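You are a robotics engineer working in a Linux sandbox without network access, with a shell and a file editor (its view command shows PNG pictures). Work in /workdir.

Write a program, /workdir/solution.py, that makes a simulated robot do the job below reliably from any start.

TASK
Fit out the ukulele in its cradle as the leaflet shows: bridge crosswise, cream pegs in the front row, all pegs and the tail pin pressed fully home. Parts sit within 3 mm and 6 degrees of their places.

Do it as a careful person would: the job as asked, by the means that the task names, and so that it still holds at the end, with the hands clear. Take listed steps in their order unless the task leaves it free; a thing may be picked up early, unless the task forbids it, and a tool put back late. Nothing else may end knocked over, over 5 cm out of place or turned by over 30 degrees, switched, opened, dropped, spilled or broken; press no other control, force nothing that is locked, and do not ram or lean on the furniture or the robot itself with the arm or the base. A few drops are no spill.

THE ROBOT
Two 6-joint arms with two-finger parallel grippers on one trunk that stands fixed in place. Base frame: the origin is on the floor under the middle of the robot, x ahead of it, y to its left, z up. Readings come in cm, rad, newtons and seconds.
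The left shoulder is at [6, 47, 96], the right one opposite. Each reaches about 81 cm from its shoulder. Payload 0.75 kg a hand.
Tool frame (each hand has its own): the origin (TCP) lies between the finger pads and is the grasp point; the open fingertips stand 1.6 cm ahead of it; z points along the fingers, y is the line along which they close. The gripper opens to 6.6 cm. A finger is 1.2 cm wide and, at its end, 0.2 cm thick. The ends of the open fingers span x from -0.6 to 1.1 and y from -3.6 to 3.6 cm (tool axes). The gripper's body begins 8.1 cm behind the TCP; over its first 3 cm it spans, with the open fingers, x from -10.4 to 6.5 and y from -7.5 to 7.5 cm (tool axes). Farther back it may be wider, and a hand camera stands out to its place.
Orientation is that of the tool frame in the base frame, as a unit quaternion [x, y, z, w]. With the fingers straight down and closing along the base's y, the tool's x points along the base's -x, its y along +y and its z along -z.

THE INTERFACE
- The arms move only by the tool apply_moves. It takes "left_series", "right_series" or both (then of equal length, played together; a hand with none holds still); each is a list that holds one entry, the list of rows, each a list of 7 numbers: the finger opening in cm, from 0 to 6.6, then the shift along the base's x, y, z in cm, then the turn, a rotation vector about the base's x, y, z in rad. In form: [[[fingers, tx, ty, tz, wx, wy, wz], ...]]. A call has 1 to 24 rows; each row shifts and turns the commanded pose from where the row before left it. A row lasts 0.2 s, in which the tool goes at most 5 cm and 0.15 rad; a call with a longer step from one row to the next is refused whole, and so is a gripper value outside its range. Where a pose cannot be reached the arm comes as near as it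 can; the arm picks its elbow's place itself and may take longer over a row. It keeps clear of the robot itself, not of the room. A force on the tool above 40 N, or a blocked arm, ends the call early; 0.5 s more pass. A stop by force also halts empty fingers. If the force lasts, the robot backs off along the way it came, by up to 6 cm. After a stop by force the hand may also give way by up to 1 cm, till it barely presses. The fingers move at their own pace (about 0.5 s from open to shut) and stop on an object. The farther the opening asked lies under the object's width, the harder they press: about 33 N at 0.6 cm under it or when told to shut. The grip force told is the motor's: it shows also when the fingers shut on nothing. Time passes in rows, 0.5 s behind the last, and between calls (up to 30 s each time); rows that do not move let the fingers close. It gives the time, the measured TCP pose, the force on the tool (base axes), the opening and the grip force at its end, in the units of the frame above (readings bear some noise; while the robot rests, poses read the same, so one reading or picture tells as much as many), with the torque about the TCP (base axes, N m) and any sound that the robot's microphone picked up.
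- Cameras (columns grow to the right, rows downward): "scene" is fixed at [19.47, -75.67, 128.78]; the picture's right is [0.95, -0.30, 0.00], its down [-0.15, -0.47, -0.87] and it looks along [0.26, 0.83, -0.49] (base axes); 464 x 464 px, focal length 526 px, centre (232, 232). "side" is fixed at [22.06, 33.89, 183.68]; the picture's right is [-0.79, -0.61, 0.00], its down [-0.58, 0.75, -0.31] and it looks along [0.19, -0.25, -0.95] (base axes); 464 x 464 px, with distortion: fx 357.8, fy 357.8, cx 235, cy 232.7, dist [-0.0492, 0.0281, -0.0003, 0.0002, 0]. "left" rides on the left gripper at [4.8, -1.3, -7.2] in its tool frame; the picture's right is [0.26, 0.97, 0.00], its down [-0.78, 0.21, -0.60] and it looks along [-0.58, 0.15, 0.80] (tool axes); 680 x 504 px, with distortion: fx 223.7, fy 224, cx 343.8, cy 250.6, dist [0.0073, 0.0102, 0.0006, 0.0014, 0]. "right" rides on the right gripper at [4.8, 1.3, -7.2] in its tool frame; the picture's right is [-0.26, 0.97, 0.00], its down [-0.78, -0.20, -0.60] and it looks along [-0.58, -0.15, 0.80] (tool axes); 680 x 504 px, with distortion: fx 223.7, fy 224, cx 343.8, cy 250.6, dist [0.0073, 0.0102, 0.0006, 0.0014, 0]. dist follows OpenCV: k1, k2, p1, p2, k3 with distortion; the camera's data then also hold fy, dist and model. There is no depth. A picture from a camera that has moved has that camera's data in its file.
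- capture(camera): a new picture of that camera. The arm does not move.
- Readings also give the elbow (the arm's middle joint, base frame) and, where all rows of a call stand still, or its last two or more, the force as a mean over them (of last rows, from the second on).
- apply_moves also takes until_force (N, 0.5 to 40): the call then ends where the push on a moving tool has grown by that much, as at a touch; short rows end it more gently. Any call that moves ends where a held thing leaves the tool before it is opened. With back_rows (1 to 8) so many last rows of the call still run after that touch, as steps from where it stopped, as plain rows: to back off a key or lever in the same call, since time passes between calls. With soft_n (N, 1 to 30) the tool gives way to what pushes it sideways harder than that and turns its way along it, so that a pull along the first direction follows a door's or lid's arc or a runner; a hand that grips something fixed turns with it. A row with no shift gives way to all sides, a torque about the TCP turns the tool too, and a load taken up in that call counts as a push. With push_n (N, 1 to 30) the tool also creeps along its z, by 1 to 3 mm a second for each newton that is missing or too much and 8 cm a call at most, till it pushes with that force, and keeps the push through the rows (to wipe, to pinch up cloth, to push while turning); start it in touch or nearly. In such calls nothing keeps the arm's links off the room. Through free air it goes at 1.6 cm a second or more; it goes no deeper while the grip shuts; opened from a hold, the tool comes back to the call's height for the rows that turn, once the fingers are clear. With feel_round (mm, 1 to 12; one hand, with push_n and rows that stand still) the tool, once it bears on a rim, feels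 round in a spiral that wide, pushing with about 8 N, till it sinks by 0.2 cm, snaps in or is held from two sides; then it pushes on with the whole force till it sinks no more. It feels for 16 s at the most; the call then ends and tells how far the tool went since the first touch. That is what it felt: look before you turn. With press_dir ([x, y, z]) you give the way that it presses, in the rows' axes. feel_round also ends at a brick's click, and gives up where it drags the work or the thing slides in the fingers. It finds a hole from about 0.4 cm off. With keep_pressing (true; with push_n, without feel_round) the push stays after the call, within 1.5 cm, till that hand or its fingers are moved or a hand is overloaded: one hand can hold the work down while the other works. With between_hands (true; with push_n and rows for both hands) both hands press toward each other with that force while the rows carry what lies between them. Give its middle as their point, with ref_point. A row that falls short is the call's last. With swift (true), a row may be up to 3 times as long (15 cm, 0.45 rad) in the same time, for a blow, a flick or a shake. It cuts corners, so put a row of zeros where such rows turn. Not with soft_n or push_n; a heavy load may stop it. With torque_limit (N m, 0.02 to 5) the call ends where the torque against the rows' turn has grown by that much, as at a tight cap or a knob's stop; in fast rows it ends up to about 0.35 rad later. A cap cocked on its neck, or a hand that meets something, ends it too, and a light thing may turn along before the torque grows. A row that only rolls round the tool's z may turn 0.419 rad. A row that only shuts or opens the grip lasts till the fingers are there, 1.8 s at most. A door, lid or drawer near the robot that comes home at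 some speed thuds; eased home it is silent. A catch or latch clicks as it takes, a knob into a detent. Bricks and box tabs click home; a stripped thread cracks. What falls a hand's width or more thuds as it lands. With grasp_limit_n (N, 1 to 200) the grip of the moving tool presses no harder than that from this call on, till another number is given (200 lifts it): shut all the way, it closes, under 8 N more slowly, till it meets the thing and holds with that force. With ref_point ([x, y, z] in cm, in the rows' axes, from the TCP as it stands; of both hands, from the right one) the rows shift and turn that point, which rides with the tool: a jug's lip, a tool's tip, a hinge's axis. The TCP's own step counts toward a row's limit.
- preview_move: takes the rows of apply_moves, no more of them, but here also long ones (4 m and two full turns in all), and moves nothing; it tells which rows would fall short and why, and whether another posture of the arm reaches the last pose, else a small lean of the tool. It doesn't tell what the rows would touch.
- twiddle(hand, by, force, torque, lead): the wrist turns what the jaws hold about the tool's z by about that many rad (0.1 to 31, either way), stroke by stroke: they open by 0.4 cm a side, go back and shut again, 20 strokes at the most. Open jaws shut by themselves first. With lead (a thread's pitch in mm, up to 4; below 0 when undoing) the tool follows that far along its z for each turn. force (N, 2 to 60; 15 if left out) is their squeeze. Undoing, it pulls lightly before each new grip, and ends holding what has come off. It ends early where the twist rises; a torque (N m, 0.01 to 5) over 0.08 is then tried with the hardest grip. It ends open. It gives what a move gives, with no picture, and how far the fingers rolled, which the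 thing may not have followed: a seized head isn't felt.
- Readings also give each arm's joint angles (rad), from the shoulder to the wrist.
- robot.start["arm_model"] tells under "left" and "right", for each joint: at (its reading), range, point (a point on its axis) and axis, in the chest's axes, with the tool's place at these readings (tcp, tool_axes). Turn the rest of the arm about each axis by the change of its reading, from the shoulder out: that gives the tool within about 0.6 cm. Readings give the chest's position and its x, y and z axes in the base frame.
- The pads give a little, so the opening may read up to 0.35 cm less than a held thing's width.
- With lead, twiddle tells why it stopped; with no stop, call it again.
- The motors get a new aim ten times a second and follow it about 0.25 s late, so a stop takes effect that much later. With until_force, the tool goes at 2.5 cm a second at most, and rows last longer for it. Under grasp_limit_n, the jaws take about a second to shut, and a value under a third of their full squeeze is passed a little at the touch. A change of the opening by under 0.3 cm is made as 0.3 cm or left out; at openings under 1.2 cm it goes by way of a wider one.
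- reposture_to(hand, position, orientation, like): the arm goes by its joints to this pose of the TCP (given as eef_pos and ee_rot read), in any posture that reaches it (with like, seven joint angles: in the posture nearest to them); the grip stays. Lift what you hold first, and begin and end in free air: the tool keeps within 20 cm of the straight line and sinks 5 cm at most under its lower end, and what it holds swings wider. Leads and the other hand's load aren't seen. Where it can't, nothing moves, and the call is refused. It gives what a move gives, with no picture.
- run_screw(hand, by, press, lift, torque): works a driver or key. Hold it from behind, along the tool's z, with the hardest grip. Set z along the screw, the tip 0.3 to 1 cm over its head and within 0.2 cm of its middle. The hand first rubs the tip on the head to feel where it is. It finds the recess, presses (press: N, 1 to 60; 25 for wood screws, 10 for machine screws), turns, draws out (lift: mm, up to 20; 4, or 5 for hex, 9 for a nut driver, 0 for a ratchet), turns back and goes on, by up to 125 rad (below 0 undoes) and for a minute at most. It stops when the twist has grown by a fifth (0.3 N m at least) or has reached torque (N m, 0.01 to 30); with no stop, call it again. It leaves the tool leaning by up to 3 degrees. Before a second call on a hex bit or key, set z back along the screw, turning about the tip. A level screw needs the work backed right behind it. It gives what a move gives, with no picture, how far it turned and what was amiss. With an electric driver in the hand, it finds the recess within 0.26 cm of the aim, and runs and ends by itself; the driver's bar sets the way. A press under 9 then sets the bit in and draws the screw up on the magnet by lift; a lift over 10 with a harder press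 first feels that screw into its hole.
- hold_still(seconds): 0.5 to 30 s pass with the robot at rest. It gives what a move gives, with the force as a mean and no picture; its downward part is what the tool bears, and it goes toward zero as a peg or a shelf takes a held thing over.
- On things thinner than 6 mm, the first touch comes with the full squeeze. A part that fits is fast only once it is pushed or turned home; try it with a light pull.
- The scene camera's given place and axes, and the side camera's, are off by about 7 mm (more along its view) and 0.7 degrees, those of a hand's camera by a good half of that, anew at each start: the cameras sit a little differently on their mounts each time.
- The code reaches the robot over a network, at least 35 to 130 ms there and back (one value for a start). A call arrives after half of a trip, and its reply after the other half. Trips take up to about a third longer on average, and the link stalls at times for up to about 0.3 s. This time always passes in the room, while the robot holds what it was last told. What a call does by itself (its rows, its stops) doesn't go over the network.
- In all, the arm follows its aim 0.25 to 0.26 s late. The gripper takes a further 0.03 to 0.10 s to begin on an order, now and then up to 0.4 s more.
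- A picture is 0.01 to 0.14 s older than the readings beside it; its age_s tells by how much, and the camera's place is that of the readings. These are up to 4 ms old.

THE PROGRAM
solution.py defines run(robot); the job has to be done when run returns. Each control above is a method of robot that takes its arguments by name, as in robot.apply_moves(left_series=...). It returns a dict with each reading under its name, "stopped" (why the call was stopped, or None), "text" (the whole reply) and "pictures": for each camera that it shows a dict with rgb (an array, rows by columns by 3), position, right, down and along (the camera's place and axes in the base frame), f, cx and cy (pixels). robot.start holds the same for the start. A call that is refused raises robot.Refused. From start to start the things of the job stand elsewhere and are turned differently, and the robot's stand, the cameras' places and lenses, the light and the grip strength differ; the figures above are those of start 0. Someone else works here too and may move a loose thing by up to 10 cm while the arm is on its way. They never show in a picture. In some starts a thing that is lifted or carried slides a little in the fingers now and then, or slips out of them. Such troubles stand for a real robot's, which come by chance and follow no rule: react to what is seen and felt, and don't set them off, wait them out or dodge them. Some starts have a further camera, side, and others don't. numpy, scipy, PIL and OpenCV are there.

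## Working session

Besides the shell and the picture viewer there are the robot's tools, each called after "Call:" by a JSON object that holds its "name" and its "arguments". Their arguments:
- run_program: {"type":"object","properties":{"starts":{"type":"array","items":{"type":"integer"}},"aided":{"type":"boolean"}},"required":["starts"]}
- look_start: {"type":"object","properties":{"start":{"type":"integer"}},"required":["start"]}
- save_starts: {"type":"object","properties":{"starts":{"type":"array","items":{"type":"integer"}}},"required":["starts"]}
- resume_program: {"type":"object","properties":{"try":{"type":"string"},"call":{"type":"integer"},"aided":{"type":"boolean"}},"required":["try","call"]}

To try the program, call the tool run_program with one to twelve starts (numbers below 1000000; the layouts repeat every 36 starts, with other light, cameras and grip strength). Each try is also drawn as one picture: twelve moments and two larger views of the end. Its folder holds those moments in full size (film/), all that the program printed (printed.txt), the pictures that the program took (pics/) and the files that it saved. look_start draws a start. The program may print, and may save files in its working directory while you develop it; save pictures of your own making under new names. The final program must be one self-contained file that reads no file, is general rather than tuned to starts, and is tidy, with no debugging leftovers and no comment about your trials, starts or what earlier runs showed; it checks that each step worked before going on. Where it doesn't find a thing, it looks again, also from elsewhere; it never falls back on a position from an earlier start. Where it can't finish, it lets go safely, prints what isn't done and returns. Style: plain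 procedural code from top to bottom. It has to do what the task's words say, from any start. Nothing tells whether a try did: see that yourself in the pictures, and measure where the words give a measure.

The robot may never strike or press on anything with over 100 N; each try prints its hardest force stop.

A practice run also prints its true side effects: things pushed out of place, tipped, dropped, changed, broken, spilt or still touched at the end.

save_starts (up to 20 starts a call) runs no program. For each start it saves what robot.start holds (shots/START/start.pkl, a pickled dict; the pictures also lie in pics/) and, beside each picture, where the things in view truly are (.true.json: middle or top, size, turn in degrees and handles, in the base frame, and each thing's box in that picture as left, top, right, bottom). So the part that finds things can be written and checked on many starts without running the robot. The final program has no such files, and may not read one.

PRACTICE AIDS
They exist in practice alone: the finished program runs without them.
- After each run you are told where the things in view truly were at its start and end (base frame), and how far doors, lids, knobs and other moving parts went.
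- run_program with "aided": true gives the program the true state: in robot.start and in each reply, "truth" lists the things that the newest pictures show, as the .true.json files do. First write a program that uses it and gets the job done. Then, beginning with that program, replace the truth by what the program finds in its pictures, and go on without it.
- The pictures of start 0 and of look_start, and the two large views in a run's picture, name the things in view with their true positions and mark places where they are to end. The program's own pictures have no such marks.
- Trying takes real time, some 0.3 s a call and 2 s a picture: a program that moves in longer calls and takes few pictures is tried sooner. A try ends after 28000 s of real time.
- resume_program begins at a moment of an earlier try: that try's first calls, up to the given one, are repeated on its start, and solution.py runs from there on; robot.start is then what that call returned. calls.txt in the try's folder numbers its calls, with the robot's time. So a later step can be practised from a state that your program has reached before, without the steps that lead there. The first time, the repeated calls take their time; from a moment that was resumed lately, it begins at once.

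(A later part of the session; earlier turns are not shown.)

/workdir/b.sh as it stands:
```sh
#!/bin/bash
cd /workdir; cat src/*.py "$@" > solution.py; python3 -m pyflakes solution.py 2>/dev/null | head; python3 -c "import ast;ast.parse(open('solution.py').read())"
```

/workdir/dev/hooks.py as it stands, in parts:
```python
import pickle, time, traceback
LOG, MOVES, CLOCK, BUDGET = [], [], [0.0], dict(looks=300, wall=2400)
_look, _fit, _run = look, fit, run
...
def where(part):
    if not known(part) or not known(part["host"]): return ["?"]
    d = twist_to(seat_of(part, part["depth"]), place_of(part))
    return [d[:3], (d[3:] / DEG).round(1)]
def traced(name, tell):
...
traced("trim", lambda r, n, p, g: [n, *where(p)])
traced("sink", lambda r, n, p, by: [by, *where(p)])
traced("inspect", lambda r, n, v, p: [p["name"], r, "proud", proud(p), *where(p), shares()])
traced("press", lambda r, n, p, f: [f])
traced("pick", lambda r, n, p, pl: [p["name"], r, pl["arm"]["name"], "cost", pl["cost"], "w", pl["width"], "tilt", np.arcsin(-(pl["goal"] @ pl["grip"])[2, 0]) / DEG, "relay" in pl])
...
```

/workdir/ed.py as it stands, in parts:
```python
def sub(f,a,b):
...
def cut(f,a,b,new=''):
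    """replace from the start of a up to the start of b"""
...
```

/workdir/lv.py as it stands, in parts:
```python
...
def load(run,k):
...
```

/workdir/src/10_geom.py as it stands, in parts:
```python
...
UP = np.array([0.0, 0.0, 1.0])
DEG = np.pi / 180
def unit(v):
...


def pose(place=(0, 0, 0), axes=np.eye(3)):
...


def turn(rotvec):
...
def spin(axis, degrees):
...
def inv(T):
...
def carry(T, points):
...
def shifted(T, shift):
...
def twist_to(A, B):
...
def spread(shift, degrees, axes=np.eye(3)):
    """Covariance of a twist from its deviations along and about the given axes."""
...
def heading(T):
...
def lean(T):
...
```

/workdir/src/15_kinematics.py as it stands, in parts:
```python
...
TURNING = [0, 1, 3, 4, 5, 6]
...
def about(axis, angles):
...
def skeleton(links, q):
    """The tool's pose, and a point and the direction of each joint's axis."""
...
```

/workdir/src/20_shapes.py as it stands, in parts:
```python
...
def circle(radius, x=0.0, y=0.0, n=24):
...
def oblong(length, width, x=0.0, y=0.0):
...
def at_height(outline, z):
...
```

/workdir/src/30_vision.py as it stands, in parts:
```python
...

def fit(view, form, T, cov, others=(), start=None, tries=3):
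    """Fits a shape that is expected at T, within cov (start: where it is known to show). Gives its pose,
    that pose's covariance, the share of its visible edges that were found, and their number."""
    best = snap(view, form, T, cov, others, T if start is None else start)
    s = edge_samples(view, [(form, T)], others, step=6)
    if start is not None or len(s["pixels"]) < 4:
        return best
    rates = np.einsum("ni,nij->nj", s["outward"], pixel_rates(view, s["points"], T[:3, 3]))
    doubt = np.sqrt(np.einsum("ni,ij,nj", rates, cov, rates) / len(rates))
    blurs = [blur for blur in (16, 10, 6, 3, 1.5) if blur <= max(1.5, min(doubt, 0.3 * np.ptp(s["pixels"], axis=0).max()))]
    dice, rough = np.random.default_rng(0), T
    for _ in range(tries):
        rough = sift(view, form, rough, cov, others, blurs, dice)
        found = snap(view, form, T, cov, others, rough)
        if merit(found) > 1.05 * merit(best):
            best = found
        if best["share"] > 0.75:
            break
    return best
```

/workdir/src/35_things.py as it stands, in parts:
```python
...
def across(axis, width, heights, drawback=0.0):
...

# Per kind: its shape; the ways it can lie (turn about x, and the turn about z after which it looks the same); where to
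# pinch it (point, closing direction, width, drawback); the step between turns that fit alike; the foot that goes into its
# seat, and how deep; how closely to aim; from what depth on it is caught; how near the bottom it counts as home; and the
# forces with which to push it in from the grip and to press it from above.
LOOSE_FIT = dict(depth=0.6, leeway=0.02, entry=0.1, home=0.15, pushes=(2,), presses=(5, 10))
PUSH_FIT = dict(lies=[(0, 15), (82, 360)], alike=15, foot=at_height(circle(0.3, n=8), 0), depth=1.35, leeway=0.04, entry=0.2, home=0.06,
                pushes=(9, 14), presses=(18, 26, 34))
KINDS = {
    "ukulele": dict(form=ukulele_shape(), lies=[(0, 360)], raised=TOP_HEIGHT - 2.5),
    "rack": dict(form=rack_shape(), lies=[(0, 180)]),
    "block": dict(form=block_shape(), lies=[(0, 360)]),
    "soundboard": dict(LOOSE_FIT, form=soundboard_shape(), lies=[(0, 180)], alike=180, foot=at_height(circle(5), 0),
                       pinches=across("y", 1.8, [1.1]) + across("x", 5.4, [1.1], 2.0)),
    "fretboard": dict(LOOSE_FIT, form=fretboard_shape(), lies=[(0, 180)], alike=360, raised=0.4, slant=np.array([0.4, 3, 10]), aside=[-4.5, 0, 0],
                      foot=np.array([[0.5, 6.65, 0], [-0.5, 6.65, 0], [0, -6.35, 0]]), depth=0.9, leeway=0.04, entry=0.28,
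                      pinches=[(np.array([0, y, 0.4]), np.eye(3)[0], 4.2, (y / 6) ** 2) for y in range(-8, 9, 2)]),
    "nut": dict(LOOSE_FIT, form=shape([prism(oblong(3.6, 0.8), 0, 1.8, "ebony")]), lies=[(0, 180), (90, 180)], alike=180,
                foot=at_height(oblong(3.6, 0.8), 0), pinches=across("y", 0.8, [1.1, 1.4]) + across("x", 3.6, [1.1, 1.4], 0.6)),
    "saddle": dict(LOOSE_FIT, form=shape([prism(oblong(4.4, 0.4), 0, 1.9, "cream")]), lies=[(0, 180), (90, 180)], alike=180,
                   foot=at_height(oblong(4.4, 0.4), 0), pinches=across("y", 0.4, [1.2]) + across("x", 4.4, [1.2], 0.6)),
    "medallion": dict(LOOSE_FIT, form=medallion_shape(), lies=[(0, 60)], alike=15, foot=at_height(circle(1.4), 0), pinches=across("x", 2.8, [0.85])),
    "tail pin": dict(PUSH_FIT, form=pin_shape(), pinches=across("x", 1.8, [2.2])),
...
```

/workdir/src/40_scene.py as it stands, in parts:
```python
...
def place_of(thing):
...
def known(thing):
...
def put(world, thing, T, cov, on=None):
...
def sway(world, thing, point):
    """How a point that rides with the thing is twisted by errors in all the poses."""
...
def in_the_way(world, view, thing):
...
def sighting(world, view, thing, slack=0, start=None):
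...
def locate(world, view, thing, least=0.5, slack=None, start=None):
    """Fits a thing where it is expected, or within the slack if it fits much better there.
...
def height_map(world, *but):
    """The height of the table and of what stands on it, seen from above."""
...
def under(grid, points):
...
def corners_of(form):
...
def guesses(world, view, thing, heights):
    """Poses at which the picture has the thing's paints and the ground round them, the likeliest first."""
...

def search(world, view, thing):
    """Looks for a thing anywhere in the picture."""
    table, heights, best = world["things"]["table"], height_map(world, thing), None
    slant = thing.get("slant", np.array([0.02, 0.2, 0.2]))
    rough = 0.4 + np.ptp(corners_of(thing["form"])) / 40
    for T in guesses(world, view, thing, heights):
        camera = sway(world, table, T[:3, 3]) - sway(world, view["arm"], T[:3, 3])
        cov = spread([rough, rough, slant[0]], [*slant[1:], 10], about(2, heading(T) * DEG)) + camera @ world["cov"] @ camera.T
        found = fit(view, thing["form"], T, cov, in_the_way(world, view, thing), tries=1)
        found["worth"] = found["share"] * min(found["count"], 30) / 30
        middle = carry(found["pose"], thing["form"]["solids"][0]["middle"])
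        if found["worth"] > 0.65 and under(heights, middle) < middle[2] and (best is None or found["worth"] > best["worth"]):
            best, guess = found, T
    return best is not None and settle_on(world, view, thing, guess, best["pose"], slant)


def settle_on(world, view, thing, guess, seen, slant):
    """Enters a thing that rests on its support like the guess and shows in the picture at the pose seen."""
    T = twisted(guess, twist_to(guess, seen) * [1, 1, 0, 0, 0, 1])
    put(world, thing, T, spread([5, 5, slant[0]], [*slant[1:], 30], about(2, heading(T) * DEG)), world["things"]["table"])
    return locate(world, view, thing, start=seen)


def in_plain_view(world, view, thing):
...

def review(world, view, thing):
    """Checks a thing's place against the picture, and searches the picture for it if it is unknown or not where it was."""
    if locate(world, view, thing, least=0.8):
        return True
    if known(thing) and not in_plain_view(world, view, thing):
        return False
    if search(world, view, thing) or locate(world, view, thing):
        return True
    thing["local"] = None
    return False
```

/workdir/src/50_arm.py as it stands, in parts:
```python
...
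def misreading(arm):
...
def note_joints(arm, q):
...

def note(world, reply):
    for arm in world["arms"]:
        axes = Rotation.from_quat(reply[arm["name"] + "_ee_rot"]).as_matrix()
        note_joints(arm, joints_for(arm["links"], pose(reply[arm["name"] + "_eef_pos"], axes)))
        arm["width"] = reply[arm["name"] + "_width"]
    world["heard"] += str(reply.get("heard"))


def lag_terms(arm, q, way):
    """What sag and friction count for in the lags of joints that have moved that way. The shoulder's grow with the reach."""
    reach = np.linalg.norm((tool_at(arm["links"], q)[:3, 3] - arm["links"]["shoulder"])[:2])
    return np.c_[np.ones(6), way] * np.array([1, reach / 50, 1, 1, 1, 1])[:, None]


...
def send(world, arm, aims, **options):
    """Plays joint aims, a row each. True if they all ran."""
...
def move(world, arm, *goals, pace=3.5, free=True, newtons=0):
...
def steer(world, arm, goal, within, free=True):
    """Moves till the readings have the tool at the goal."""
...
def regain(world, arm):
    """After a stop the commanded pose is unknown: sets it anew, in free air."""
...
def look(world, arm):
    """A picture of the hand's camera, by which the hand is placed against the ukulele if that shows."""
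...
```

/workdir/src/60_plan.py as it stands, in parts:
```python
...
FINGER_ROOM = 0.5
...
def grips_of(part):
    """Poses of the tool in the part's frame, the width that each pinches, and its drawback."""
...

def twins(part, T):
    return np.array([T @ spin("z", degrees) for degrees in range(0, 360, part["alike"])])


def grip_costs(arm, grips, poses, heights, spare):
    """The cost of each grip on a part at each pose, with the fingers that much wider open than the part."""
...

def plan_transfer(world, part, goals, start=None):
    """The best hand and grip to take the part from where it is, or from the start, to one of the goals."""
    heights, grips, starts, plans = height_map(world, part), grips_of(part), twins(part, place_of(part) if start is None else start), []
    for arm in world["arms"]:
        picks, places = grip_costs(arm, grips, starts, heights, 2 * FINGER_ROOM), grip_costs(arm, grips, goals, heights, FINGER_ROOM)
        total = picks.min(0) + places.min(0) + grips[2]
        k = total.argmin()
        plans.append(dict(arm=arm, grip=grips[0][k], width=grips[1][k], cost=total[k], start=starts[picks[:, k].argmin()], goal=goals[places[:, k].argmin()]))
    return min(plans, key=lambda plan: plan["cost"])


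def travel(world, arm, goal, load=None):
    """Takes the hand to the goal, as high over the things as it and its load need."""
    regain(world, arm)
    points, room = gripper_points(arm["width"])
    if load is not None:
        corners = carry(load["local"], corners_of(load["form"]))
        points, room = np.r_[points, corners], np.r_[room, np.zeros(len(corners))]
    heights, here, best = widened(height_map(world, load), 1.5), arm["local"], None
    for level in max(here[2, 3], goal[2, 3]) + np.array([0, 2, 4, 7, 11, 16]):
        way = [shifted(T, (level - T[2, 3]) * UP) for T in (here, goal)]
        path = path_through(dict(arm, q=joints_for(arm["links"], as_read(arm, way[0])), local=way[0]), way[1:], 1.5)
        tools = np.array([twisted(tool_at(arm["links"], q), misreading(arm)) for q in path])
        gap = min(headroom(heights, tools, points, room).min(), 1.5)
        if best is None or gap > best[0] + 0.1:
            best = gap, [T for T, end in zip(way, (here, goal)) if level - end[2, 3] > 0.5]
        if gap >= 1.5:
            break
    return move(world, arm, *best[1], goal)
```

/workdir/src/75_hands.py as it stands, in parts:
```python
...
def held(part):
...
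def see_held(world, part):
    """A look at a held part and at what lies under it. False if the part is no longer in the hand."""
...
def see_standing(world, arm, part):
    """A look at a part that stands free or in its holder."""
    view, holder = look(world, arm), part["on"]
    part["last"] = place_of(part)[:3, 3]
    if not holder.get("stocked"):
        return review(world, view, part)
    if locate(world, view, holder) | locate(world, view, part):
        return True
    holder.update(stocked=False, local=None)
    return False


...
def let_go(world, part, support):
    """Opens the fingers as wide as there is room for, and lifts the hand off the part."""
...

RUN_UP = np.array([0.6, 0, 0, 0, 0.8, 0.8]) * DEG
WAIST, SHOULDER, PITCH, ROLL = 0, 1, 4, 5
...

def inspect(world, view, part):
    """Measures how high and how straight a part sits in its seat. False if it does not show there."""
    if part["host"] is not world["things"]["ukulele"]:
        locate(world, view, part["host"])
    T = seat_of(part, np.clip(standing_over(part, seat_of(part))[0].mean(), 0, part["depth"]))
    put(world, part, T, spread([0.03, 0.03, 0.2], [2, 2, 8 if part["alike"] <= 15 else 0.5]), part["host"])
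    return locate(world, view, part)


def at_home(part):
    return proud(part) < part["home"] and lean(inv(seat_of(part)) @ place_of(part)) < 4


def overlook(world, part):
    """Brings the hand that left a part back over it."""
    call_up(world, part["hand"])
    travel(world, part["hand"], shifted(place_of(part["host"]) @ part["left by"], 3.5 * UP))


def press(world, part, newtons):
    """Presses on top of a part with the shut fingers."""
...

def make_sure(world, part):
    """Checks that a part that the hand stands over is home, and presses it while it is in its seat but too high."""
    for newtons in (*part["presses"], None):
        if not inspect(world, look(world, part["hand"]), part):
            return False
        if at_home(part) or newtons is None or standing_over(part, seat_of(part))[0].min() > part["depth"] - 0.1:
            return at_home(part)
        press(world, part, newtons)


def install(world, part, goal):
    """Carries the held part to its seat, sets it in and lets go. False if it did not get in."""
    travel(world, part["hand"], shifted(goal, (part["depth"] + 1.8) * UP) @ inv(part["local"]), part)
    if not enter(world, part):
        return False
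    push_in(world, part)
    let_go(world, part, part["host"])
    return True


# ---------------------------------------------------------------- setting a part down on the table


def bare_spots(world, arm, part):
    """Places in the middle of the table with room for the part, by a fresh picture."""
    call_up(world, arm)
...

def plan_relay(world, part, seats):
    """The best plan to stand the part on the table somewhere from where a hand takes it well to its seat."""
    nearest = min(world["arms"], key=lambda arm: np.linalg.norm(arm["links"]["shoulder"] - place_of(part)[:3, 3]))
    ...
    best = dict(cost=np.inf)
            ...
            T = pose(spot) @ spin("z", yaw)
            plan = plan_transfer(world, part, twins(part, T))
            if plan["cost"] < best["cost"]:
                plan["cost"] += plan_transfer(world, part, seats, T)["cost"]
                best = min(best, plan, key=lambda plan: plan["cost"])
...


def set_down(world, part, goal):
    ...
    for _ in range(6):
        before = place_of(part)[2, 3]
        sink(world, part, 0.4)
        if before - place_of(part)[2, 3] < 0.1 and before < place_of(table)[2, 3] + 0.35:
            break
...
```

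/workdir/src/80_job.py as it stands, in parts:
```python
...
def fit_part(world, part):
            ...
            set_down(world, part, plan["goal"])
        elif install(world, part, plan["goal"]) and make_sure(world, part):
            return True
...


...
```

View /workdir/start0/pics/000_scene.png

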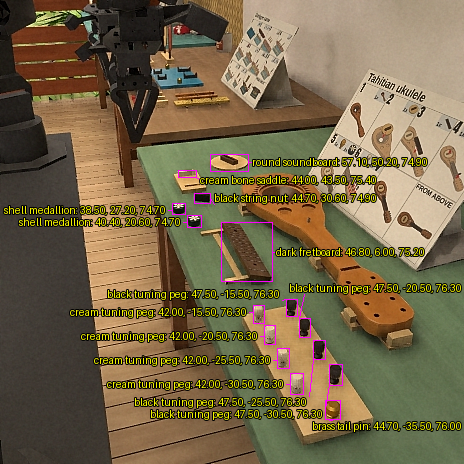

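```bash
cd /workdir; ls runs | tail -8; ls runs/016_start0 | head -12; cat dev/x4.py; cat eng.py | head -40; cat t5.py; python3 -c "
import pickle
d=pickle.load(open('runs/016_start0/look020.pkl','rb'))
print({k:v for k,v in d['picture'].items() if k!='rgb'})
"; head -c 1500 runs/016_start0/calls.txt
```

```text
010_start31
011_start12
012_start15
013_start15
014_start12
015_start12
016_start0
016_start3
calls.txt
film.png
log.txt
look000.pkl
look001.pkl
look002.pkl
look003.pkl
look004.pkl
look005.pkl
look006.pkl
look007.pkl
look008.pkl


def line_up(world, part, offset=np.zeros(3)):
    arm = part["hand"]
    for _ in range(5):
        if not see_held(world, part):
            return False
        goal = shifted(seat_of(part, part["depth"] + 0.5), offset)
        heights, aside = standing_over(part, goal)
        if aside < 0.17 and np.abs(heights).max() < 0.3:
            break
        steer(world, arm, goal @ inv(part["local"]), 0.15)
    return True

def feel(world, part, push):
    arm = part["hand"]; close_log(world); t = CLOCK[0]
    r = world["robot"].apply_moves(**{arm["name"] + "_series": [[[0, 0, 0, 0, 0, 0, 0]] * 3]}, push_n=push, feel_round=4, press_dir=[0, 0, -1])
    note(world, r); arm.update(aim=arm["q"], astray=True); arm["force"] = np.array(r[arm["name"] + "_contact_force"])
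    say("FEEL", CLOCK[0] - t, *where(part))

def wiggle(world, part):
    arm = part["hand"]; t = CLOCK[0]
    out = unit((arm["local"][:3, 3] - arm["links"]["shoulder"]) * [1, 1, 0]); T = tool_at(arm["links"], arm["aim"])
    k = np.arange(1, 23); s = np.minimum(k / 20, 1)
    offs = np.outer(0.6 * np.sin(np.pi * s) ** 0.5 * np.sin(2 * np.pi * k / 5) * (k < 21), out) + np.outer(0.8 * np.sin(2 * np.pi * s), np.cross(UP, out))
    send(world, arm, [joints_for(arm["links"], shifted(T, o)) for o in np.nan_to_num(offs)])
    say("WIGGLE", CLOCK[0] - t, *where(part))

def lift_out(world, part):
    move(world, part["hand"], shifted(part["hand"]["local"], (0.8 - standing_over(part, seat_of(part, part["depth"]))[0].min()) * UP), pace=0.4, free=False)
    regain(world, part["hand"])

def _run(robot):
    world = set_up(robot); th = world["things"]; dice = np.random.default_rng(1)
    for arm in world["arms"]: regain(world, arm)
    survey(world, lambda arm, k: k >= 3 and (arm["name"] == "left" or not missing(world)))
    for name in ("soundboard", "fretboard", "nut", "saddle", "medallion 1", "cream peg 2"):
        part = th[name]
        for _ in range(3):
            if not known(part) and not find(world, part): break
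            seats = twins(part, place_of(part["host"]) @ part["seat"] @ pose(0.2 * UP))
            plan = plan_transfer(world, part, seats)
            if plan["cost"] < 40 and pick(world, part, plan): break
        if not known(part) or not held(part): say("SKIP", name); continue
        arm = part["hand"]
        tools = seats @ inv(part["local"]); goal = seats[strain(arm, tools).argmin()]; say("strain", strain(arm, tools).min(), plan["cost"])
        travel(world, arm, shifted(goal, (part["depth"] + 1.5) * UP + part.get("aside", 0)) @ inv(part["local"]), part)
        if "aside" in part: see_held(world, part); move(world, arm, shifted(goal, (part["depth"] + 1.0) * UP) @ inv(part["local"]), pace=1)
        trials = ["wiggle", "feel"] * 3 if "peg" not in name else ["wiggle", "wiggle", "feel"]
        for n, method in enumerate(trials):
            a = dice.uniform(0, 6.3); offset = 0.12 * np.array([np.cos(a), np.sin(a), 0])
            if not line_up(world, part, offset): break
            move(world, arm, shifted(seat_of(part, part["depth"] - 0.2), offset) @ inv(part["local"]), pace=0.3, free=False)
            say("DOWN", name, method, *where(part))
            if method == "feel": feel(world, part, 14 if "peg" in name else 6)
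            else:
                wiggle(world, part)
                move(world, arm, shifted(arm["local"], -0.3 * UP), pace=0.3, free=False)
            if not see_held(world, part): break
            if n < len(trials) - 1: lift_out(world, part)
        if held(part):
            let_go(world, part, part["host"]); regain(world, arm); part["done"] = make_sure(world, part)
import sys,glob,time; sys.path.insert(0,'/workdir')
for _f in sorted(glob.glob('/workdir/src/[0-7]*.py')): exec(compile(open(_f).read(),_f,'exec'))
from dv import *
np.set_printoptions(precision=3,suppress=True,linewidth=170)
def vw(p):
    v=read_picture(p); R,t=camof(p); u,_,w=np.linalg.svd(R); v['pose']=pose(t,u@w); return v
def draw(v,placed,others=(),sc=2,reach=2,im=None,gamma=1):
    if im is None: im=cv2.resize((255*(v["rgb"]/255)**gamma).clip(0,255).astype(np.uint8),None,fx=sc,fy=sc,interpolation=cv2.INTER_CUBIC)
    s=edge_samples(v,placed,others,step=max(1.2,5/sc))
    if len(s['pixels']):
        o,q=find_edges(v,s,reach)
        for p,oo,qq in zip(s['pixels'],o,q):
            c=(0,255,255) if qq>0.25 and abs(oo)<1 else (255,0,255)
            cv2.circle(im,tuple(int(x) for x in np.round(((p+0.5)*sc-0.5)*16)),10,c,-1,cv2.LINE_AA,4)
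    return im
def cropat(v,im,P,r,sc,size=400):
    c=(project(v,np.array(P,float))*sc).astype(int); R=int(r*sc); c=np.clip(c,0,[im.shape[1],im.shape[0]])
    im=np.pad(im,((R,R),(R,R),(0,0))); return cv2.resize(im[c[1]:c[1]+2*R,c[0]:c[0]+2*R][::-1,::-1],(size,size),interpolation=cv2.INTER_AREA)
def ortho2(v,xr,yr,z,s,T=np.eye(4)):
    ys=np.arange(yr[1],yr[0],-1/s); xs=np.arange(xr[1],xr[0],-1/s)
    Y,X=np.meshgrid(ys,xs); P=carry(T,np.stack([X,Y,0*X+z],-1)); uv=project(v,P).astype(np.float32)
    uv[carry(inv(v['pose']),P)[...,2]<0.5]=-9
    return cv2.remap(v['rgb'],uv,None,cv2.INTER_CUBIC).clip(0,255).astype(np.uint8)
from scipy.spatial import cKDTree
def ba(build,P,free,items,reaches=(4,3,2,2),psig=0.5,say=True,eps=0.02):
    """items: list of dict(view, T, cov, others, [tie]); build(P)->shape (or build(P,item)). Refines P and each T."""
    P=dict(P); P0=dict(P); n=len(free)
    for it in items: it.setdefault('T0',it['T'].copy())
    for reach in reaches:
        H=np.eye(n)/psig**2; g=np.array([(P0[k]-P[k])/psig**2 for k in free]); keep=[]; res=[]
        bb=(lambda P,it:build(P,it)) if build.__code__.co_argcount==2 else None
        if not bb: base=build(P); pert=[build({**P,k:P[k]+eps}) for k in free]
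        for it in items:
            v=it['view'];T=it['T']
            if bb: base=bb(P,it); pert=[bb({**P,k:P[k]+eps},it) for k in free]
            s=edge_samples(v,[(base,T)],it.get('others',()),step=2)
            if len(s['pixels'])<8: keep.append(None); continue
            o,q=find_edges(v,s,reach); J=np.einsum('ni,nij->nj',s['outward'],pixel_rates(v,s['points'],T[:3,3]))
            K=np.zeros((len(o),n))
            for j,f in enumerate(pert):
from eng import *
def world_from_truth(st):
    start=pickle.load(open(f'shots/{st}/start.pkl','rb')); world=set_up(Fake(start)); th=world['things']; TR=truth(st)
    pin=[t for t in TR if 'pin' in t['name']]; sad=[t for t in TR if 'saddle' in t['name']]
    c=np.array(pin[0]['centre'][:2])+[16.25,39.8] if pin else np.array(sad[0]['centre'][:2])+[17,-39.2]
    P=lambda n,T,on=None: put(world,th[n],T,spread(.1,.1),on or th['table'])
    P('ukulele',pose([c[0],c[1]+18.25,77.8])); P('rack',pose([c[0]-16.25,c[1]-29.8,74])); P('block',pose([c[0]-17,c[1]+36.2,74]))
    for p in world['parts']:
        if 'kept' in p: P(p['name'],place_of(p['kept'][0])@p['kept'][1],p['kept'][0])
    k=0
    for t in TR:
        for n in('soundboard','fretboard','nut','medallion'):
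            if n in t['name']:
                T=shifted(spin('z',t['yaw']+90),t['centre'][:2]+[74])
                if n=='fretboard': T=T@spin('y',-t['tilt']); T[:3,3]=np.array(t['centre'])-0.45*T[:3,2]
                if n=='medallion':
                    k+=1; n+=f' {k}'
                    if k>2: continue
                P(n,T)
    return world
if __name__=='__main__':
  for st in map(int,sys.argv[1:]):
    world=world_from_truth(st); s=f'{st}: '; t0=time.time()
    for p in world['parts']:
        seat=place_of(p['host'])@p['seat']
        if known(p):
            pl=plan_transfer(world,p,twins(p,shifted(seat,0.2*UP))); T=pl['goal']@pl['grip']
            s+=f"{p['name'][:3]} {pl['arm']['name'][0]}{pl['cost']:.1f}/{np.arcsin(-T[2,0])/DEG:.0f}{'' if len(set(x[2] for x in p['pinches']))<2 else 'w%.1f'%pl['width']}  "
        put(world,p,seat,spread(.1,.1),p['host'])
    print(s,'%.1f'%(time.time()-t0))
{'position': array([53.9 , 21.8 , 85.43]), 'right': array([-0.212 ,  0.9758, -0.0531]), 'down': array([0.5748, 0.1685, 0.8008]), 'along': array([ 0.7903,  0.1392, -0.5966]), 'f': 223.7, 'cx': 343.8, 'cy': 250.6, 'fy': 224.0, 'dist': array([0.0073, 0.0102, 0.0006, 0.0014, 0.    ]), 'model': 'radial', 'age_s': 0.031}
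1 0.9 s reposture_to
2 1.7 s reposture_to
3 7.0 s apply_moves
4 12.4 s apply_moves
5 13.8 s apply_moves
6 13.9 s capture
7 21.1 s apply_moves
8 21.2 s capture
9 28.9 s apply_moves
10 29.0 s capture
11 33.3 s apply_moves
12 34.2 s reposture_to
13 39.6 s apply_moves
14 39.7 s capture
15 43.5 s apply_moves
16 43.6 s capture
17 48.8 s apply_moves
18 48.9 s capture
19 52.2 s apply_moves
20 53.1 s reposture_to
21 58.5 s apply_moves
22 60.3 s apply_moves
23 60.4 s capture
24 62.7 s apply_moves
25 62.8 s capture
26 64.9 s apply_moves
27 66.3 s apply_moves
28 68.5 s apply_moves
29 68.7 s capture
30 74.3 s apply_moves
31 76.7 s apply_moves
32 76.8 s capture
33 79.2 s apply_moves
34 79.3 s capture
35 81.6 s apply_moves
36 86.6 s apply_moves
37 88.2 s apply_moves
38 88.3 s capture
39 91.2 s apply_moves
40 91.3 s capture
41 93.1 s apply_moves
42 94.5 s apply_moves
43 94.6 s capture
44 96.9 s apply_moves
45 103.7 s apply_moves
46 103.8 s capture
47 106.7 s apply_moves
48 107.5 s reposture_to
49 107.6 s capture
50 110.0 s apply_moves
51 111.4 s apply_moves
52 112.8 s apply_moves
53 114.2 s apply_moves
54 114.3 s capture
55 116.9 s apply_moves
56 121.9 s apply_moves
57 123.5 s apply_moves
58 123.6 s capture
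59 126.5 s apply_moves
60 126.6 s capture
61 128.4 s apply_moves
62 129.8 s apply_moves
63 129.9 s capture
64 132.3 s apply_moves
65 149.5 s apply_moves
66 149.6 s capture
67 152.5 s apply_moves
68 153.3 s reposture_to
69 153.4 s capture
70 155.7 s apply_moves
71 155.8 s capture
72 158.1 
```

```bash
cd /workdir; cp -r src src_ctx5; cat > e1.py <<'EOF'
from ed import *
A,P,H,J,T,S='src/50_arm.py','src/60_plan.py','src/75_hands.py','src/80_job.py','src/35_things.py','src/40_scene.py'
cut(A,'def note(world, reply):','def lag_terms','''def note(world, reply):
    """Takes in a reply. The tool's place is read more finely than the joints, and so refines them."""
    for arm in world["arms"]:
        q = np.array(reply[arm["name"] + "_joint angles"])[TURNING]
        T, points, axes = skeleton(arm["links"], q)
        note_joints(arm, q + np.linalg.pinv(np.cross(axes, T[:3, 3] - points).T, 0.1) @ (reply[arm["name"] + "_eef_pos"] - T[:3, 3]))
        arm["width"] = reply[arm["name"] + "_width"]
    world["heard"] += str(reply.get("heard"))


''')
cut(P,'def plan_transfer','def travel','''def outward(arm, T):
    return unit((T[:3, 3] - arm["links"]["shoulder"]) * [1, 1, 0])


def far_side(arm, part, seat):
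    """From a seat's middle toward its edge or corner that is farthest from the shoulder, in the seat's axes."""
    way = outward(arm, seat) @ seat[:3, :3]
    return (way if is_round(part) else np.sign(way)) * [1, 1, 0]


def canted(arm, part, seat, cant, points):
    """The part at its seat with its far side dipped by the cant, raised till the lowest of the points is level with the seat."""
    T = pose(axes=turn(np.cross(UP, far_side(arm, part, seat) * [*cant, 0]) * DEG))
    return seat @ shifted(T, -carry(T, points)[:, 2].min() * UP)


def seatings(arm, part):
    """The ways in which an arm may bring a part into its seat."""
    return [dict(pose=canted(arm, part, seat, cant, corners_of(part["form"])), cant=cant, drawback=1.5 * k)
            for seat in twins(part, place_of(part["host"]) @ part["seat"] @ pose(0.25 * UP)) for k, cant in enumerate(part["cants"])]


def goal_costs(arm, grips, goals, heights):
    costs = grip_costs(arm, grips, np.array([goal["pose"] for goal in goals]), heights, FINGER_ROOM)
    return costs + [[goal["drawback"]] for goal in goals]


def plan_transfer(world, part, goals=None, start=None):
    """The best hand and grip to take the part from where it is, or from the start, to its seat or to one of the goals."""
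    heights, grips, starts, plans = height_map(world, part), grips_of(part), twins(part, place_of(part) if start is None else start), []
    for arm in world["arms"]:
        ends = goals or seatings(arm, part)
        picks, places = grip_costs(arm, grips, starts, heights, 2 * FINGER_ROOM), goal_costs(arm, grips, ends, heights)
        total = picks.min(0) + places.min(0) + grips[2]
        k = total.argmin()
        plans.append(dict(arm=arm, grip=grips[0][k], width=grips[1][k], cost=total[k], start=starts[picks[:, k].argmin()],
                          goal=ends[places[:, k].argmin()]["pose"]))
    return min(plans, key=lambda plan: plan["cost"])


def best_goal(world, part, goals):
    """The goal that suits the grip in which the part is held."""
    grips = inv(part["local"])[None], np.array([part["pinched"]])
    return goals[goal_costs(part["hand"], grips, goals, height_map(world, part)).argmin()]


''')
sub(P,'def twins(part, T):','''def is_round(part):
    return part["alike"] <= 15


def twins(part, T):''')
cut(H,'RUN_UP =','def inspect','''WAIST, SHOULDER, PITCH, ROLL = FINE_JOINTS = [0, 1, 4, 5]
SLIDE = 0.1


def seat_of(part, lift=0.0):
    """The part's seat, turned the way round that is nearest to how the part is now."""
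    seat = place_of(part["host"]) @ part["seat"]
    yaw = heading(inv(seat) @ place_of(part))
    return seat @ pose(lift * UP) @ spin("z", yaw if is_round(part) else part["alike"] * round(yaw / part["alike"]))


def over_rim(part):
    """How high the points of the part's foot are over the rim of its seat."""
    return carry(inv(seat_of(part, part["depth"])) @ place_of(part), part["foot"])[:, 2]


def off_seat(part):
    """How far the part's foot is aside of its seat."""
    return np.linalg.norm((carry(inv(seat_of(part)) @ place_of(part), part["foot"]) - part["foot"])[:, :2], axis=1).max()


def proud(part):
    return over_rim(part).max() + part["depth"]


def caught(part):
    return over_rim(part).max() < -part["entry"] and off_seat(part) < 0.3


def joint_rates(part):
    """How a held part shifts, and turns about the vertical, with each joint."""
    arm = part["hand"]
    points, axes = skeleton(arm["links"], arm["q"])[1:]
    return np.c_[np.cross(axes, place_of(part)[:3, 3] - misreading(arm)[:3] - points), axes[:, 2]].T


def joint_steps(part, shift, yaw=0.0):
    steps = np.zeros(6)
    steps[FINE_JOINTS] = np.linalg.solve(joint_rates(part)[:, FINE_JOINTS], [*shift, yaw])
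    return steps


def trim(world, part, landing):
    """Sets waist and wrist so that the shoulder alone will bring the held part down on the landing."""
    arm = part["hand"]
    leeway = np.array([0.06 / 60, np.inf, np.inf, np.inf, 0.07 / 20, np.inf if is_round(part) else 0.35 * DEG])
    for _ in range(6):
        miss = twist_to(place_of(part), landing)
        steps = joint_steps(part, miss[:3], miss[5])
        steps *= np.abs(steps) > leeway
        if not steps.any() or over_rim(part).min() < 0.1 or not send(world, arm, [arm["aim"] + steps.clip(-DEG, DEG)] * 2):
            break


def sink(world, part, by, slide=0.0):
    """Lowers a held part by the shoulder, while the wrist slides it outward. Tells how far it came down."""
    arm, before = part["hand"], place_of(part)[2, 3]
    aim = arm["aim"] + joint_steps(part, slide * outward(arm, place_of(part)))
    lag = lag_terms(arm, arm["q"], np.ones(6))[SHOULDER] @ arm["lags"][SHOULDER]
    aim[SHOULDER] = arm["q"][SHOULDER] + lag - by / joint_rates(part)[2, SHOULDER]
    send(world, arm, [(arm["aim"] + aim) / 2, aim])
    return before - place_of(part)[2, 3]


def line_up(world, part, cant, aside):
    """Brings the held part just over the near side of its seat, far side dipped. False if it is lost on the way."""
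    arm = part["hand"]
    for attempt in range(5):
        seat = seat_of(part, part["depth"])
        lead = seat[:3, :3] @ (far_side(arm, part, seat) * [*part["lead"], 0])
        landing = shifted(canted(arm, part, seat, cant, part["foot"]), aside * np.cross(UP, outward(arm, seat)) - lead)
        hover = shifted(landing, 0.65 * UP + 0.2 * outward(arm, seat))
        miss = twist_to(place_of(part), hover)
        if attempt and np.linalg.norm(miss[:2]) < 0.3 and abs(miss[2]) < 0.35 and np.linalg.norm(miss[3:]) < 1.2 * DEG:
            break
        if over_rim(part).min() < 0.2:
            move(world, arm, shifted(arm["local"], (0.7 - over_rim(part).min()) * UP), pace=0.4, free=False)
        regain(world, arm)
        steer(world, arm, hover @ inv(part["local"]), 0.2)
        if not see_held(world, part):
            return False
    trim(world, part, landing)
    return True


def feel_in(world, part):
    """Lowers the held part onto its seat and slides it outward, till it has dropped in or gone past."""
    arm, slid, stalled = part["hand"], 0.0, False
    for _ in range(30):
        heights, seat = over_rim(part), seat_of(part)
        past = (place_of(part) - seat)[:3, 3] @ outward(arm, seat)
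        if arm["astray"] or heights.max() < -part["entry"] - 0.15 or stalled and (past > 0.25 or slid > max(part["lead"]) + 0.7):
            break
        slid += SLIDE * stalled
        came = sink(world, part, 0 if stalled else max(heights.min() - 0.1, 0.2), SLIDE * stalled)
        stalled = came < 0.05 and over_rim(part).min() < 0.15


def enter(world, part, cant):
    """Offers the held part to its seat, a little farther to either side each time, till its whole foot is in."""
    for attempt in range(12):
        if not line_up(world, part, cant, 0.04 * ((attempt + 1) // 2 % 4) * (-1) ** attempt):
            return False
        feel_in(world, part)
        if not see_held(world, part):
            return False
        if caught(part):
            return True
    return False


def push_in(world, part):
    """Takes a part that has entered its seat down to the bottom."""
    world["heard"] = ""
    for _ in range(4):
        if part["pushes"] or over_rim(part).min() < -part["depth"] or sink(world, part, 0.25) < 0.05:
            break
    for newtons in part["pushes"]:
        if held(part) and "snap" not in world["heard"]:
            move(world, part["hand"], seat_of(part, -0.1) @ inv(part["local"]), pace=0.3, free=False, newtons=newtons)


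''')
cut(H,'def inspect','def overlook','''def inspect(world, view, part):
    """Measures how high and how straight a part sits in its seat. False if it does not show there."""
    if part["host"] is not world["things"]["ukulele"]:
        locate(world, view, part["host"])
    T = seat_of(part, np.clip(over_rim(part).mean() + part["depth"], 0, part["depth"]) / 2)
    put(world, part, T, spread([0.03, 0.03, 0.2], [2, 2, 8 if is_round(part) else 0.5]), part["host"])
    return locate(world, view, part, 0.4)


def at_home(world, part):
    if part["pushes"] and "snap" in world["heard"]:
        return proud(part) < 0.5
    return proud(part) < part["home"] and lean(inv(seat_of(part)) @ place_of(part)) < 4


''')
cut(H,'def make_sure','# ---------------------------------------------------------------- setting a part down','''def make_sure(world, part):
    """Checks that a part that the hand stands over is home, and presses it while it is in its seat but too high."""
    for newtons in (*part["presses"], None):
        if not inspect(world, look(world, part["hand"]), part):
            return False
        if at_home(world, part) or newtons is None or over_rim(part).min() > -0.1:
            return at_home(world, part)
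        press(world, part, newtons)


def install(world, part):
    """Carries the held part to its seat, sets it in and lets go. False if it did not get in."""
    goal = best_goal(world, part, seatings(part["hand"], part))
    for offset in part.get("asides", []) + [(0, 0, 0)]:
        travel(world, part["hand"], shifted(goal["pose"], offset + (part["depth"] + 1.4) * UP) @ inv(part["local"]), part)
        if not see_held(world, part):
            return False
    if not enter(world, part, goal["cant"]):
        return False
    push_in(world, part)
    let_go(world, part, part["host"])
    return True


''')
sub(H,'def plan_relay(world, part, seats):','def plan_relay(world, part):')
sub(H,'plan = plan_transfer(world, part, twins(part, T))','plan = plan_transfer(world, part, [dict(pose=twin, drawback=0) for twin in twins(part, T)])')
sub(H,'plan_transfer(world, part, seats, T)','plan_transfer(world, part, start=T)')
sub(H,'''        before = place_of(part)[2, 3]
        sink(world, part, 0.4)
        if before - place_of(part)[2, 3] < 0.1 and before < place_of(table)[2, 3] + 0.35:''','''        if sink(world, part, 0.4) < 0.1 and place_of(part)[2, 3] < place_of(table)[2, 3] + 0.3:''')
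sub(H,'''    if locate(world, view, holder) | locate(world, view, part):
        return True''','''    if sum(locate(world, view, thing) for thing in world["things"].values() if holder is thing or holder is thing["on"]):
        return True''')
sub(J,'''        seats = twins(part, place_of(part["host"]) @ part["seat"] @ pose(0.2 * UP))
        plan = plan_transfer(world, part, seats)''','''        plan = plan_transfer(world, part)''')
sub(J,'plan_relay(world, part, seats)','plan_relay(world, part)')
sub(J,'install(world, part, plan["goal"])','install(world, part)')
cut(T,'# Per kind:','KINDS = {','''# Per kind: its shape; the ways it can lie (turn about x, and the turn about z after which it looks the same); where to
# pinch it (point, closing direction, width, drawback); the step between turns that fit alike; the foot that goes into its
# seat, and how deep; by how many degrees to dip its far side along x and y, and how far short of the seat to land it; from
# what depth on it is caught; how near the bottom it counts as home; and the forces with which to push it in from the grip
# and to press it from above.
LOOSE_FIT = dict(depth=0.6, entry=0.03, home=0.25, pushes=(), presses=(5, 10))
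PUSH_FIT = dict(lies=[(0, 15), (82, 360)], alike=15, foot=at_height(circle(0.3, n=8), 0), depth=1.35, cants=[(0, 0)], lead=(0.08, 0.08),
                entry=0.2, home=0.06, pushes=(9, 14), presses=(18, 24, 30))
''')
sub(T,'''foot=at_height(circle(5), 0),
''','''foot=at_height(circle(5), 0), cants=[(1.8, 1.8)], lead=(0.25, 0.25),
''')
sub(T,'''aside=[-4.5, 0, 0],
                      foot=np.array([[0.5, 6.65, 0], [-0.5, 6.65, 0], [0, -6.35, 0]]), depth=0.9, leeway=0.04, entry=0.28,''','''asides=[(-4.5, 0, 0)],
                      foot=np.array([[0, 6.65, 0], [0, -6.35, 0]]), depth=0.9, cants=[(0, 0), (-5, 0), (-10, 0)], lead=(0.06, 0.05), entry=0.25,''')
sub(T,'''foot=at_height(oblong(3.6, 0.8), 0), pinches=across("y", 0.8, [1.1, 1.4]) + across("x", 3.6, [1.1, 1.4], 0.6)),''','''foot=at_height(oblong(3.6, 0.8), 0), cants=[(4, 4)], lead=(0.4, 0.13),
                pinches=across("y", 0.8, [1.1, 1.35, 1.55]) + across("x", 3.6, [1.1, 1.4], 0.6)),''')
sub(T,'''foot=at_height(oblong(4.4, 0.4), 0), pinches''','''foot=at_height(oblong(4.4, 0.4), 0), cants=[(3.5, 6)], lead=(0.4, 0.12), pinches''')
sub(T,'''foot=at_height(circle(1.4), 0), pinches=across("x", 2.8, [0.85])),''','''foot=at_height(circle(1.4), 0), cants=[(6, 6)], lead=(0.25, 0.25),
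                      pinches=across("x", 2.8, [0.85])),''')
cut(S,'def search(world','def settle_on','''def search(world, view, thing, least=0.65):
    """Looks for a thing anywhere in the picture."""
    table, heights, best = world["things"]["table"], height_map(world, thing), None
    slant = thing.get("slant", np.array([0.02, 0.2, 0.2]))
    rough = 0.4 + np.ptp(corners_of(thing["form"])) / 40
    for T in guesses(world, view, thing, heights):
        camera = sway(world, table, T[:3, 3]) - sway(world, view["arm"], T[:3, 3])
        cov = spread([rough, rough, slant[0]], [*slant[1:], 10], about(2, heading(T) * DEG)) + camera @ world["cov"] @ camera.T
        found = fit(view, thing["form"], T, cov, in_the_way(world, view, thing), tries=1)
        middle = carry(found["pose"], thing["form"]["solids"][0]["middle"])
        if worth(found) > least and under(heights, middle) < middle[2]:
            best, least = (T, found["pose"]), worth(found)
    return best is not None and settle_on(world, view, thing, *best, slant)


''')
cut(S,'def review(world','XXXX','''def review(world, view, thing):
    """Checks a thing's place against the picture, and searches the picture for it if it is unknown or not where it was."""
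    there = worth(sighting(world, view, thing)) if known(thing) else 0
    if there < 0.8 and (not known(thing) or in_plain_view(world, view, thing)):
        if search(world, view, thing, max(0.65, there + 0.1)):
            return True
        if there < 0.5:
            thing["local"] = None
    return locate(world, view, thing, least=0.55)


''') if False else None
s=open(S).read(); i=s.index('def review(world')
open(S,'w').write(s[:i]+'''def review(world, view, thing):
    """Checks a thing's place against the picture, and searches the picture for it if it is unknown or not where it was."""
    there = worth(sighting(world, view, thing)) if known(thing) else 0
    if there < 0.8 and (not known(thing) or in_plain_view(world, view, thing)):
        if search(world, view, thing, max(0.65, there + 0.1)):
            return True
        if there < 0.5:
            thing["local"] = None
    return locate(world, view, thing)


''')
sub('src/30_vision.py','def fit(view','''def worth(found):
    return found["share"] * min(found["count"], 30) / 30


def fit(view''')
sub('t5.py','plan_transfer(world,p,twins(p,shifted(seat,0.2*UP)))','plan_transfer(world,p)')
sub('dev/hooks.py','''    d = twist_to(seat_of(part, part["depth"]), place_of(part))
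    return [d[:3], (d[3:] / DEG).round(1)]''','''    S = seat_of(part, part["depth"]); d = twist_to(S, place_of(part)); o = outward(part["hand"], S); B = np.array([o, np.cross(UP, o), UP])
    if part["kind"] in ("nut", "saddle"): B = np.array([np.sign(S[0, 0]) * S[:3, 0], np.sign(S[1, 1]) * S[:3, 1], UP])
    return ["%+.2f %+.2f" % tuple((B @ d[:3])[:2]), "h %+.2f %+.2f" % (over_rim(part).min(), over_rim(part).max()), "r %+.1f %+.1f %+.1f" % tuple(B @ d[3:] / DEG)]''')
sub('dev/hooks.py','lambda r, n, p, by: [by, *where(p)]','lambda r, n, p, by, s=0: [by, s, *where(p), p["hand"]["force"].round(0).astype(int)]')
sub('dev/hooks.py','traced("press"','traced("enter", lambda r, n, p, c: ["-----", p["name"], r, n])\ntraced("push_in", lambda r, n, p: [n, *where(p)])\ntraced("press"')
EOF
cat ed.py; python3 e1.py && python3 t5.py 0 3 15 29 27
```

```text
def sub(f,a,b):
    f='/workdir/'+f; s=open(f).read(); assert s.count(a)==1,(f,a[:60],s.count(a)); open(f,'w').write(s.replace(a,b))
def cut(f,a,b,new=''):
    """replace from the start of a up to the start of b"""
    f='/workdir/'+f; s=open(f).read(); assert s.count(a)==1,(f,a,s.count(a)); i=s.index(a); j=s.index(b,i+1) if b else len(s); open(f,'w').write(s[:i]+new+s[j:])
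0: sou l0.1/13w1.8  fre l10.2/34  nut l167.4/1w0.8  sad l1.9/11w0.4  tai r169.4/5  med l1.2/29  med l0.2/14  bla r0.4/30  bla r0.2/25  bla r0.1/20  bla r0.1/20  cre r0.1/20  cre r0.0/15  cre r0.0/10  cre r0.0/10   2.7
3: sou l2.2/23w1.8  fre r0.3/10  nut l168.5/6w0.8  sad l1.8/31w0.4  tai r167.3/5  med r1.9/39  med l1.0/29  bla r0.0/10  bla r0.0/10  bla r0.1/10  bla r0.1/10  cre r0.1/10  cre r0.2/10  cre r0.2/10  cre r0.3/10   3.3
15: sou l1.6/28w1.8  fre r0.4/5  nut r0.3/6w0.8  sad l1.9/31w0.4  tai r6.3/50  med r0.2/19  med l1.2/29  bla r0.2/10  bla r0.2/10  bla r0.2/10  bla r0.2/10  cre r0.4/10  cre r0.4/10  cre r0.5/10  cre r0.5/10   3.5
29: sou l0.1/18w1.8  fre r0.6/25  nut l168.2/1w0.8  sad l1.7/24w4.4  tai r167.9/5  med l1.3/34  med l0.6/19  bla r0.0/10  bla r0.0/10  bla r0.0/10  bla r0.1/10  cre r0.1/10  cre r0.1/10  cre r0.2/10  cre r0.2/10   3.2
27: sou l0.2/18w1.8  fre r6.2/25  nut l168.0/6w0.8  sad l3.6/16w0.4  tai r168.8/5  med l1.6/34  med l0.7/24  bla r0.2/20  bla r0.1/20  bla r0.0/15  bla r0.0/15  cre r0.0/15  cre r0.0/10  cre r0.0/10  cre r0.1/10   2.6
```

```bash
cd /workdir; grep -H -E "set_down|=====" runs/*/log.txt | cut -c6-150 | grep -E "set_down|tail|nut" | head -30
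```

```text
014_start12/log.txt:178 set_down True [36.0, 4.0, 74.09] [35.64, 4.45, 73.94] 4.26 uku 0.71/255 nut 0.90/65
014_start12/log.txt:286 fit_part ===== nut False 358 calls; now 1051 t 1745.8 cpu 213.09 wall 2341.23
014_start12/log.txt:342 set_down True [34.0, 2.0, 74.1] [34.17, 2.39, 74.1] 0.0 tai 0.23/6 tai 0.00/0 tai 0.68/31
014_start12/log.txt:351 fit_part ===== tail pin True 55 calls; now 1253 t 2160.3 cpu 272.04 wall 2848.52
```

```bash
cd /workdir; sed -i 's/dict(looks=300, wall=2400)/dict(looks=330, wall=2600)/' dev/hooks.py; ./b.sh dev/hooks.py; python3 -c "import ast;ast.parse(open('solution.py').read())"; python3 -m pyflakes solution.py 2>/dev/null | head
```

```text
(no output)
```

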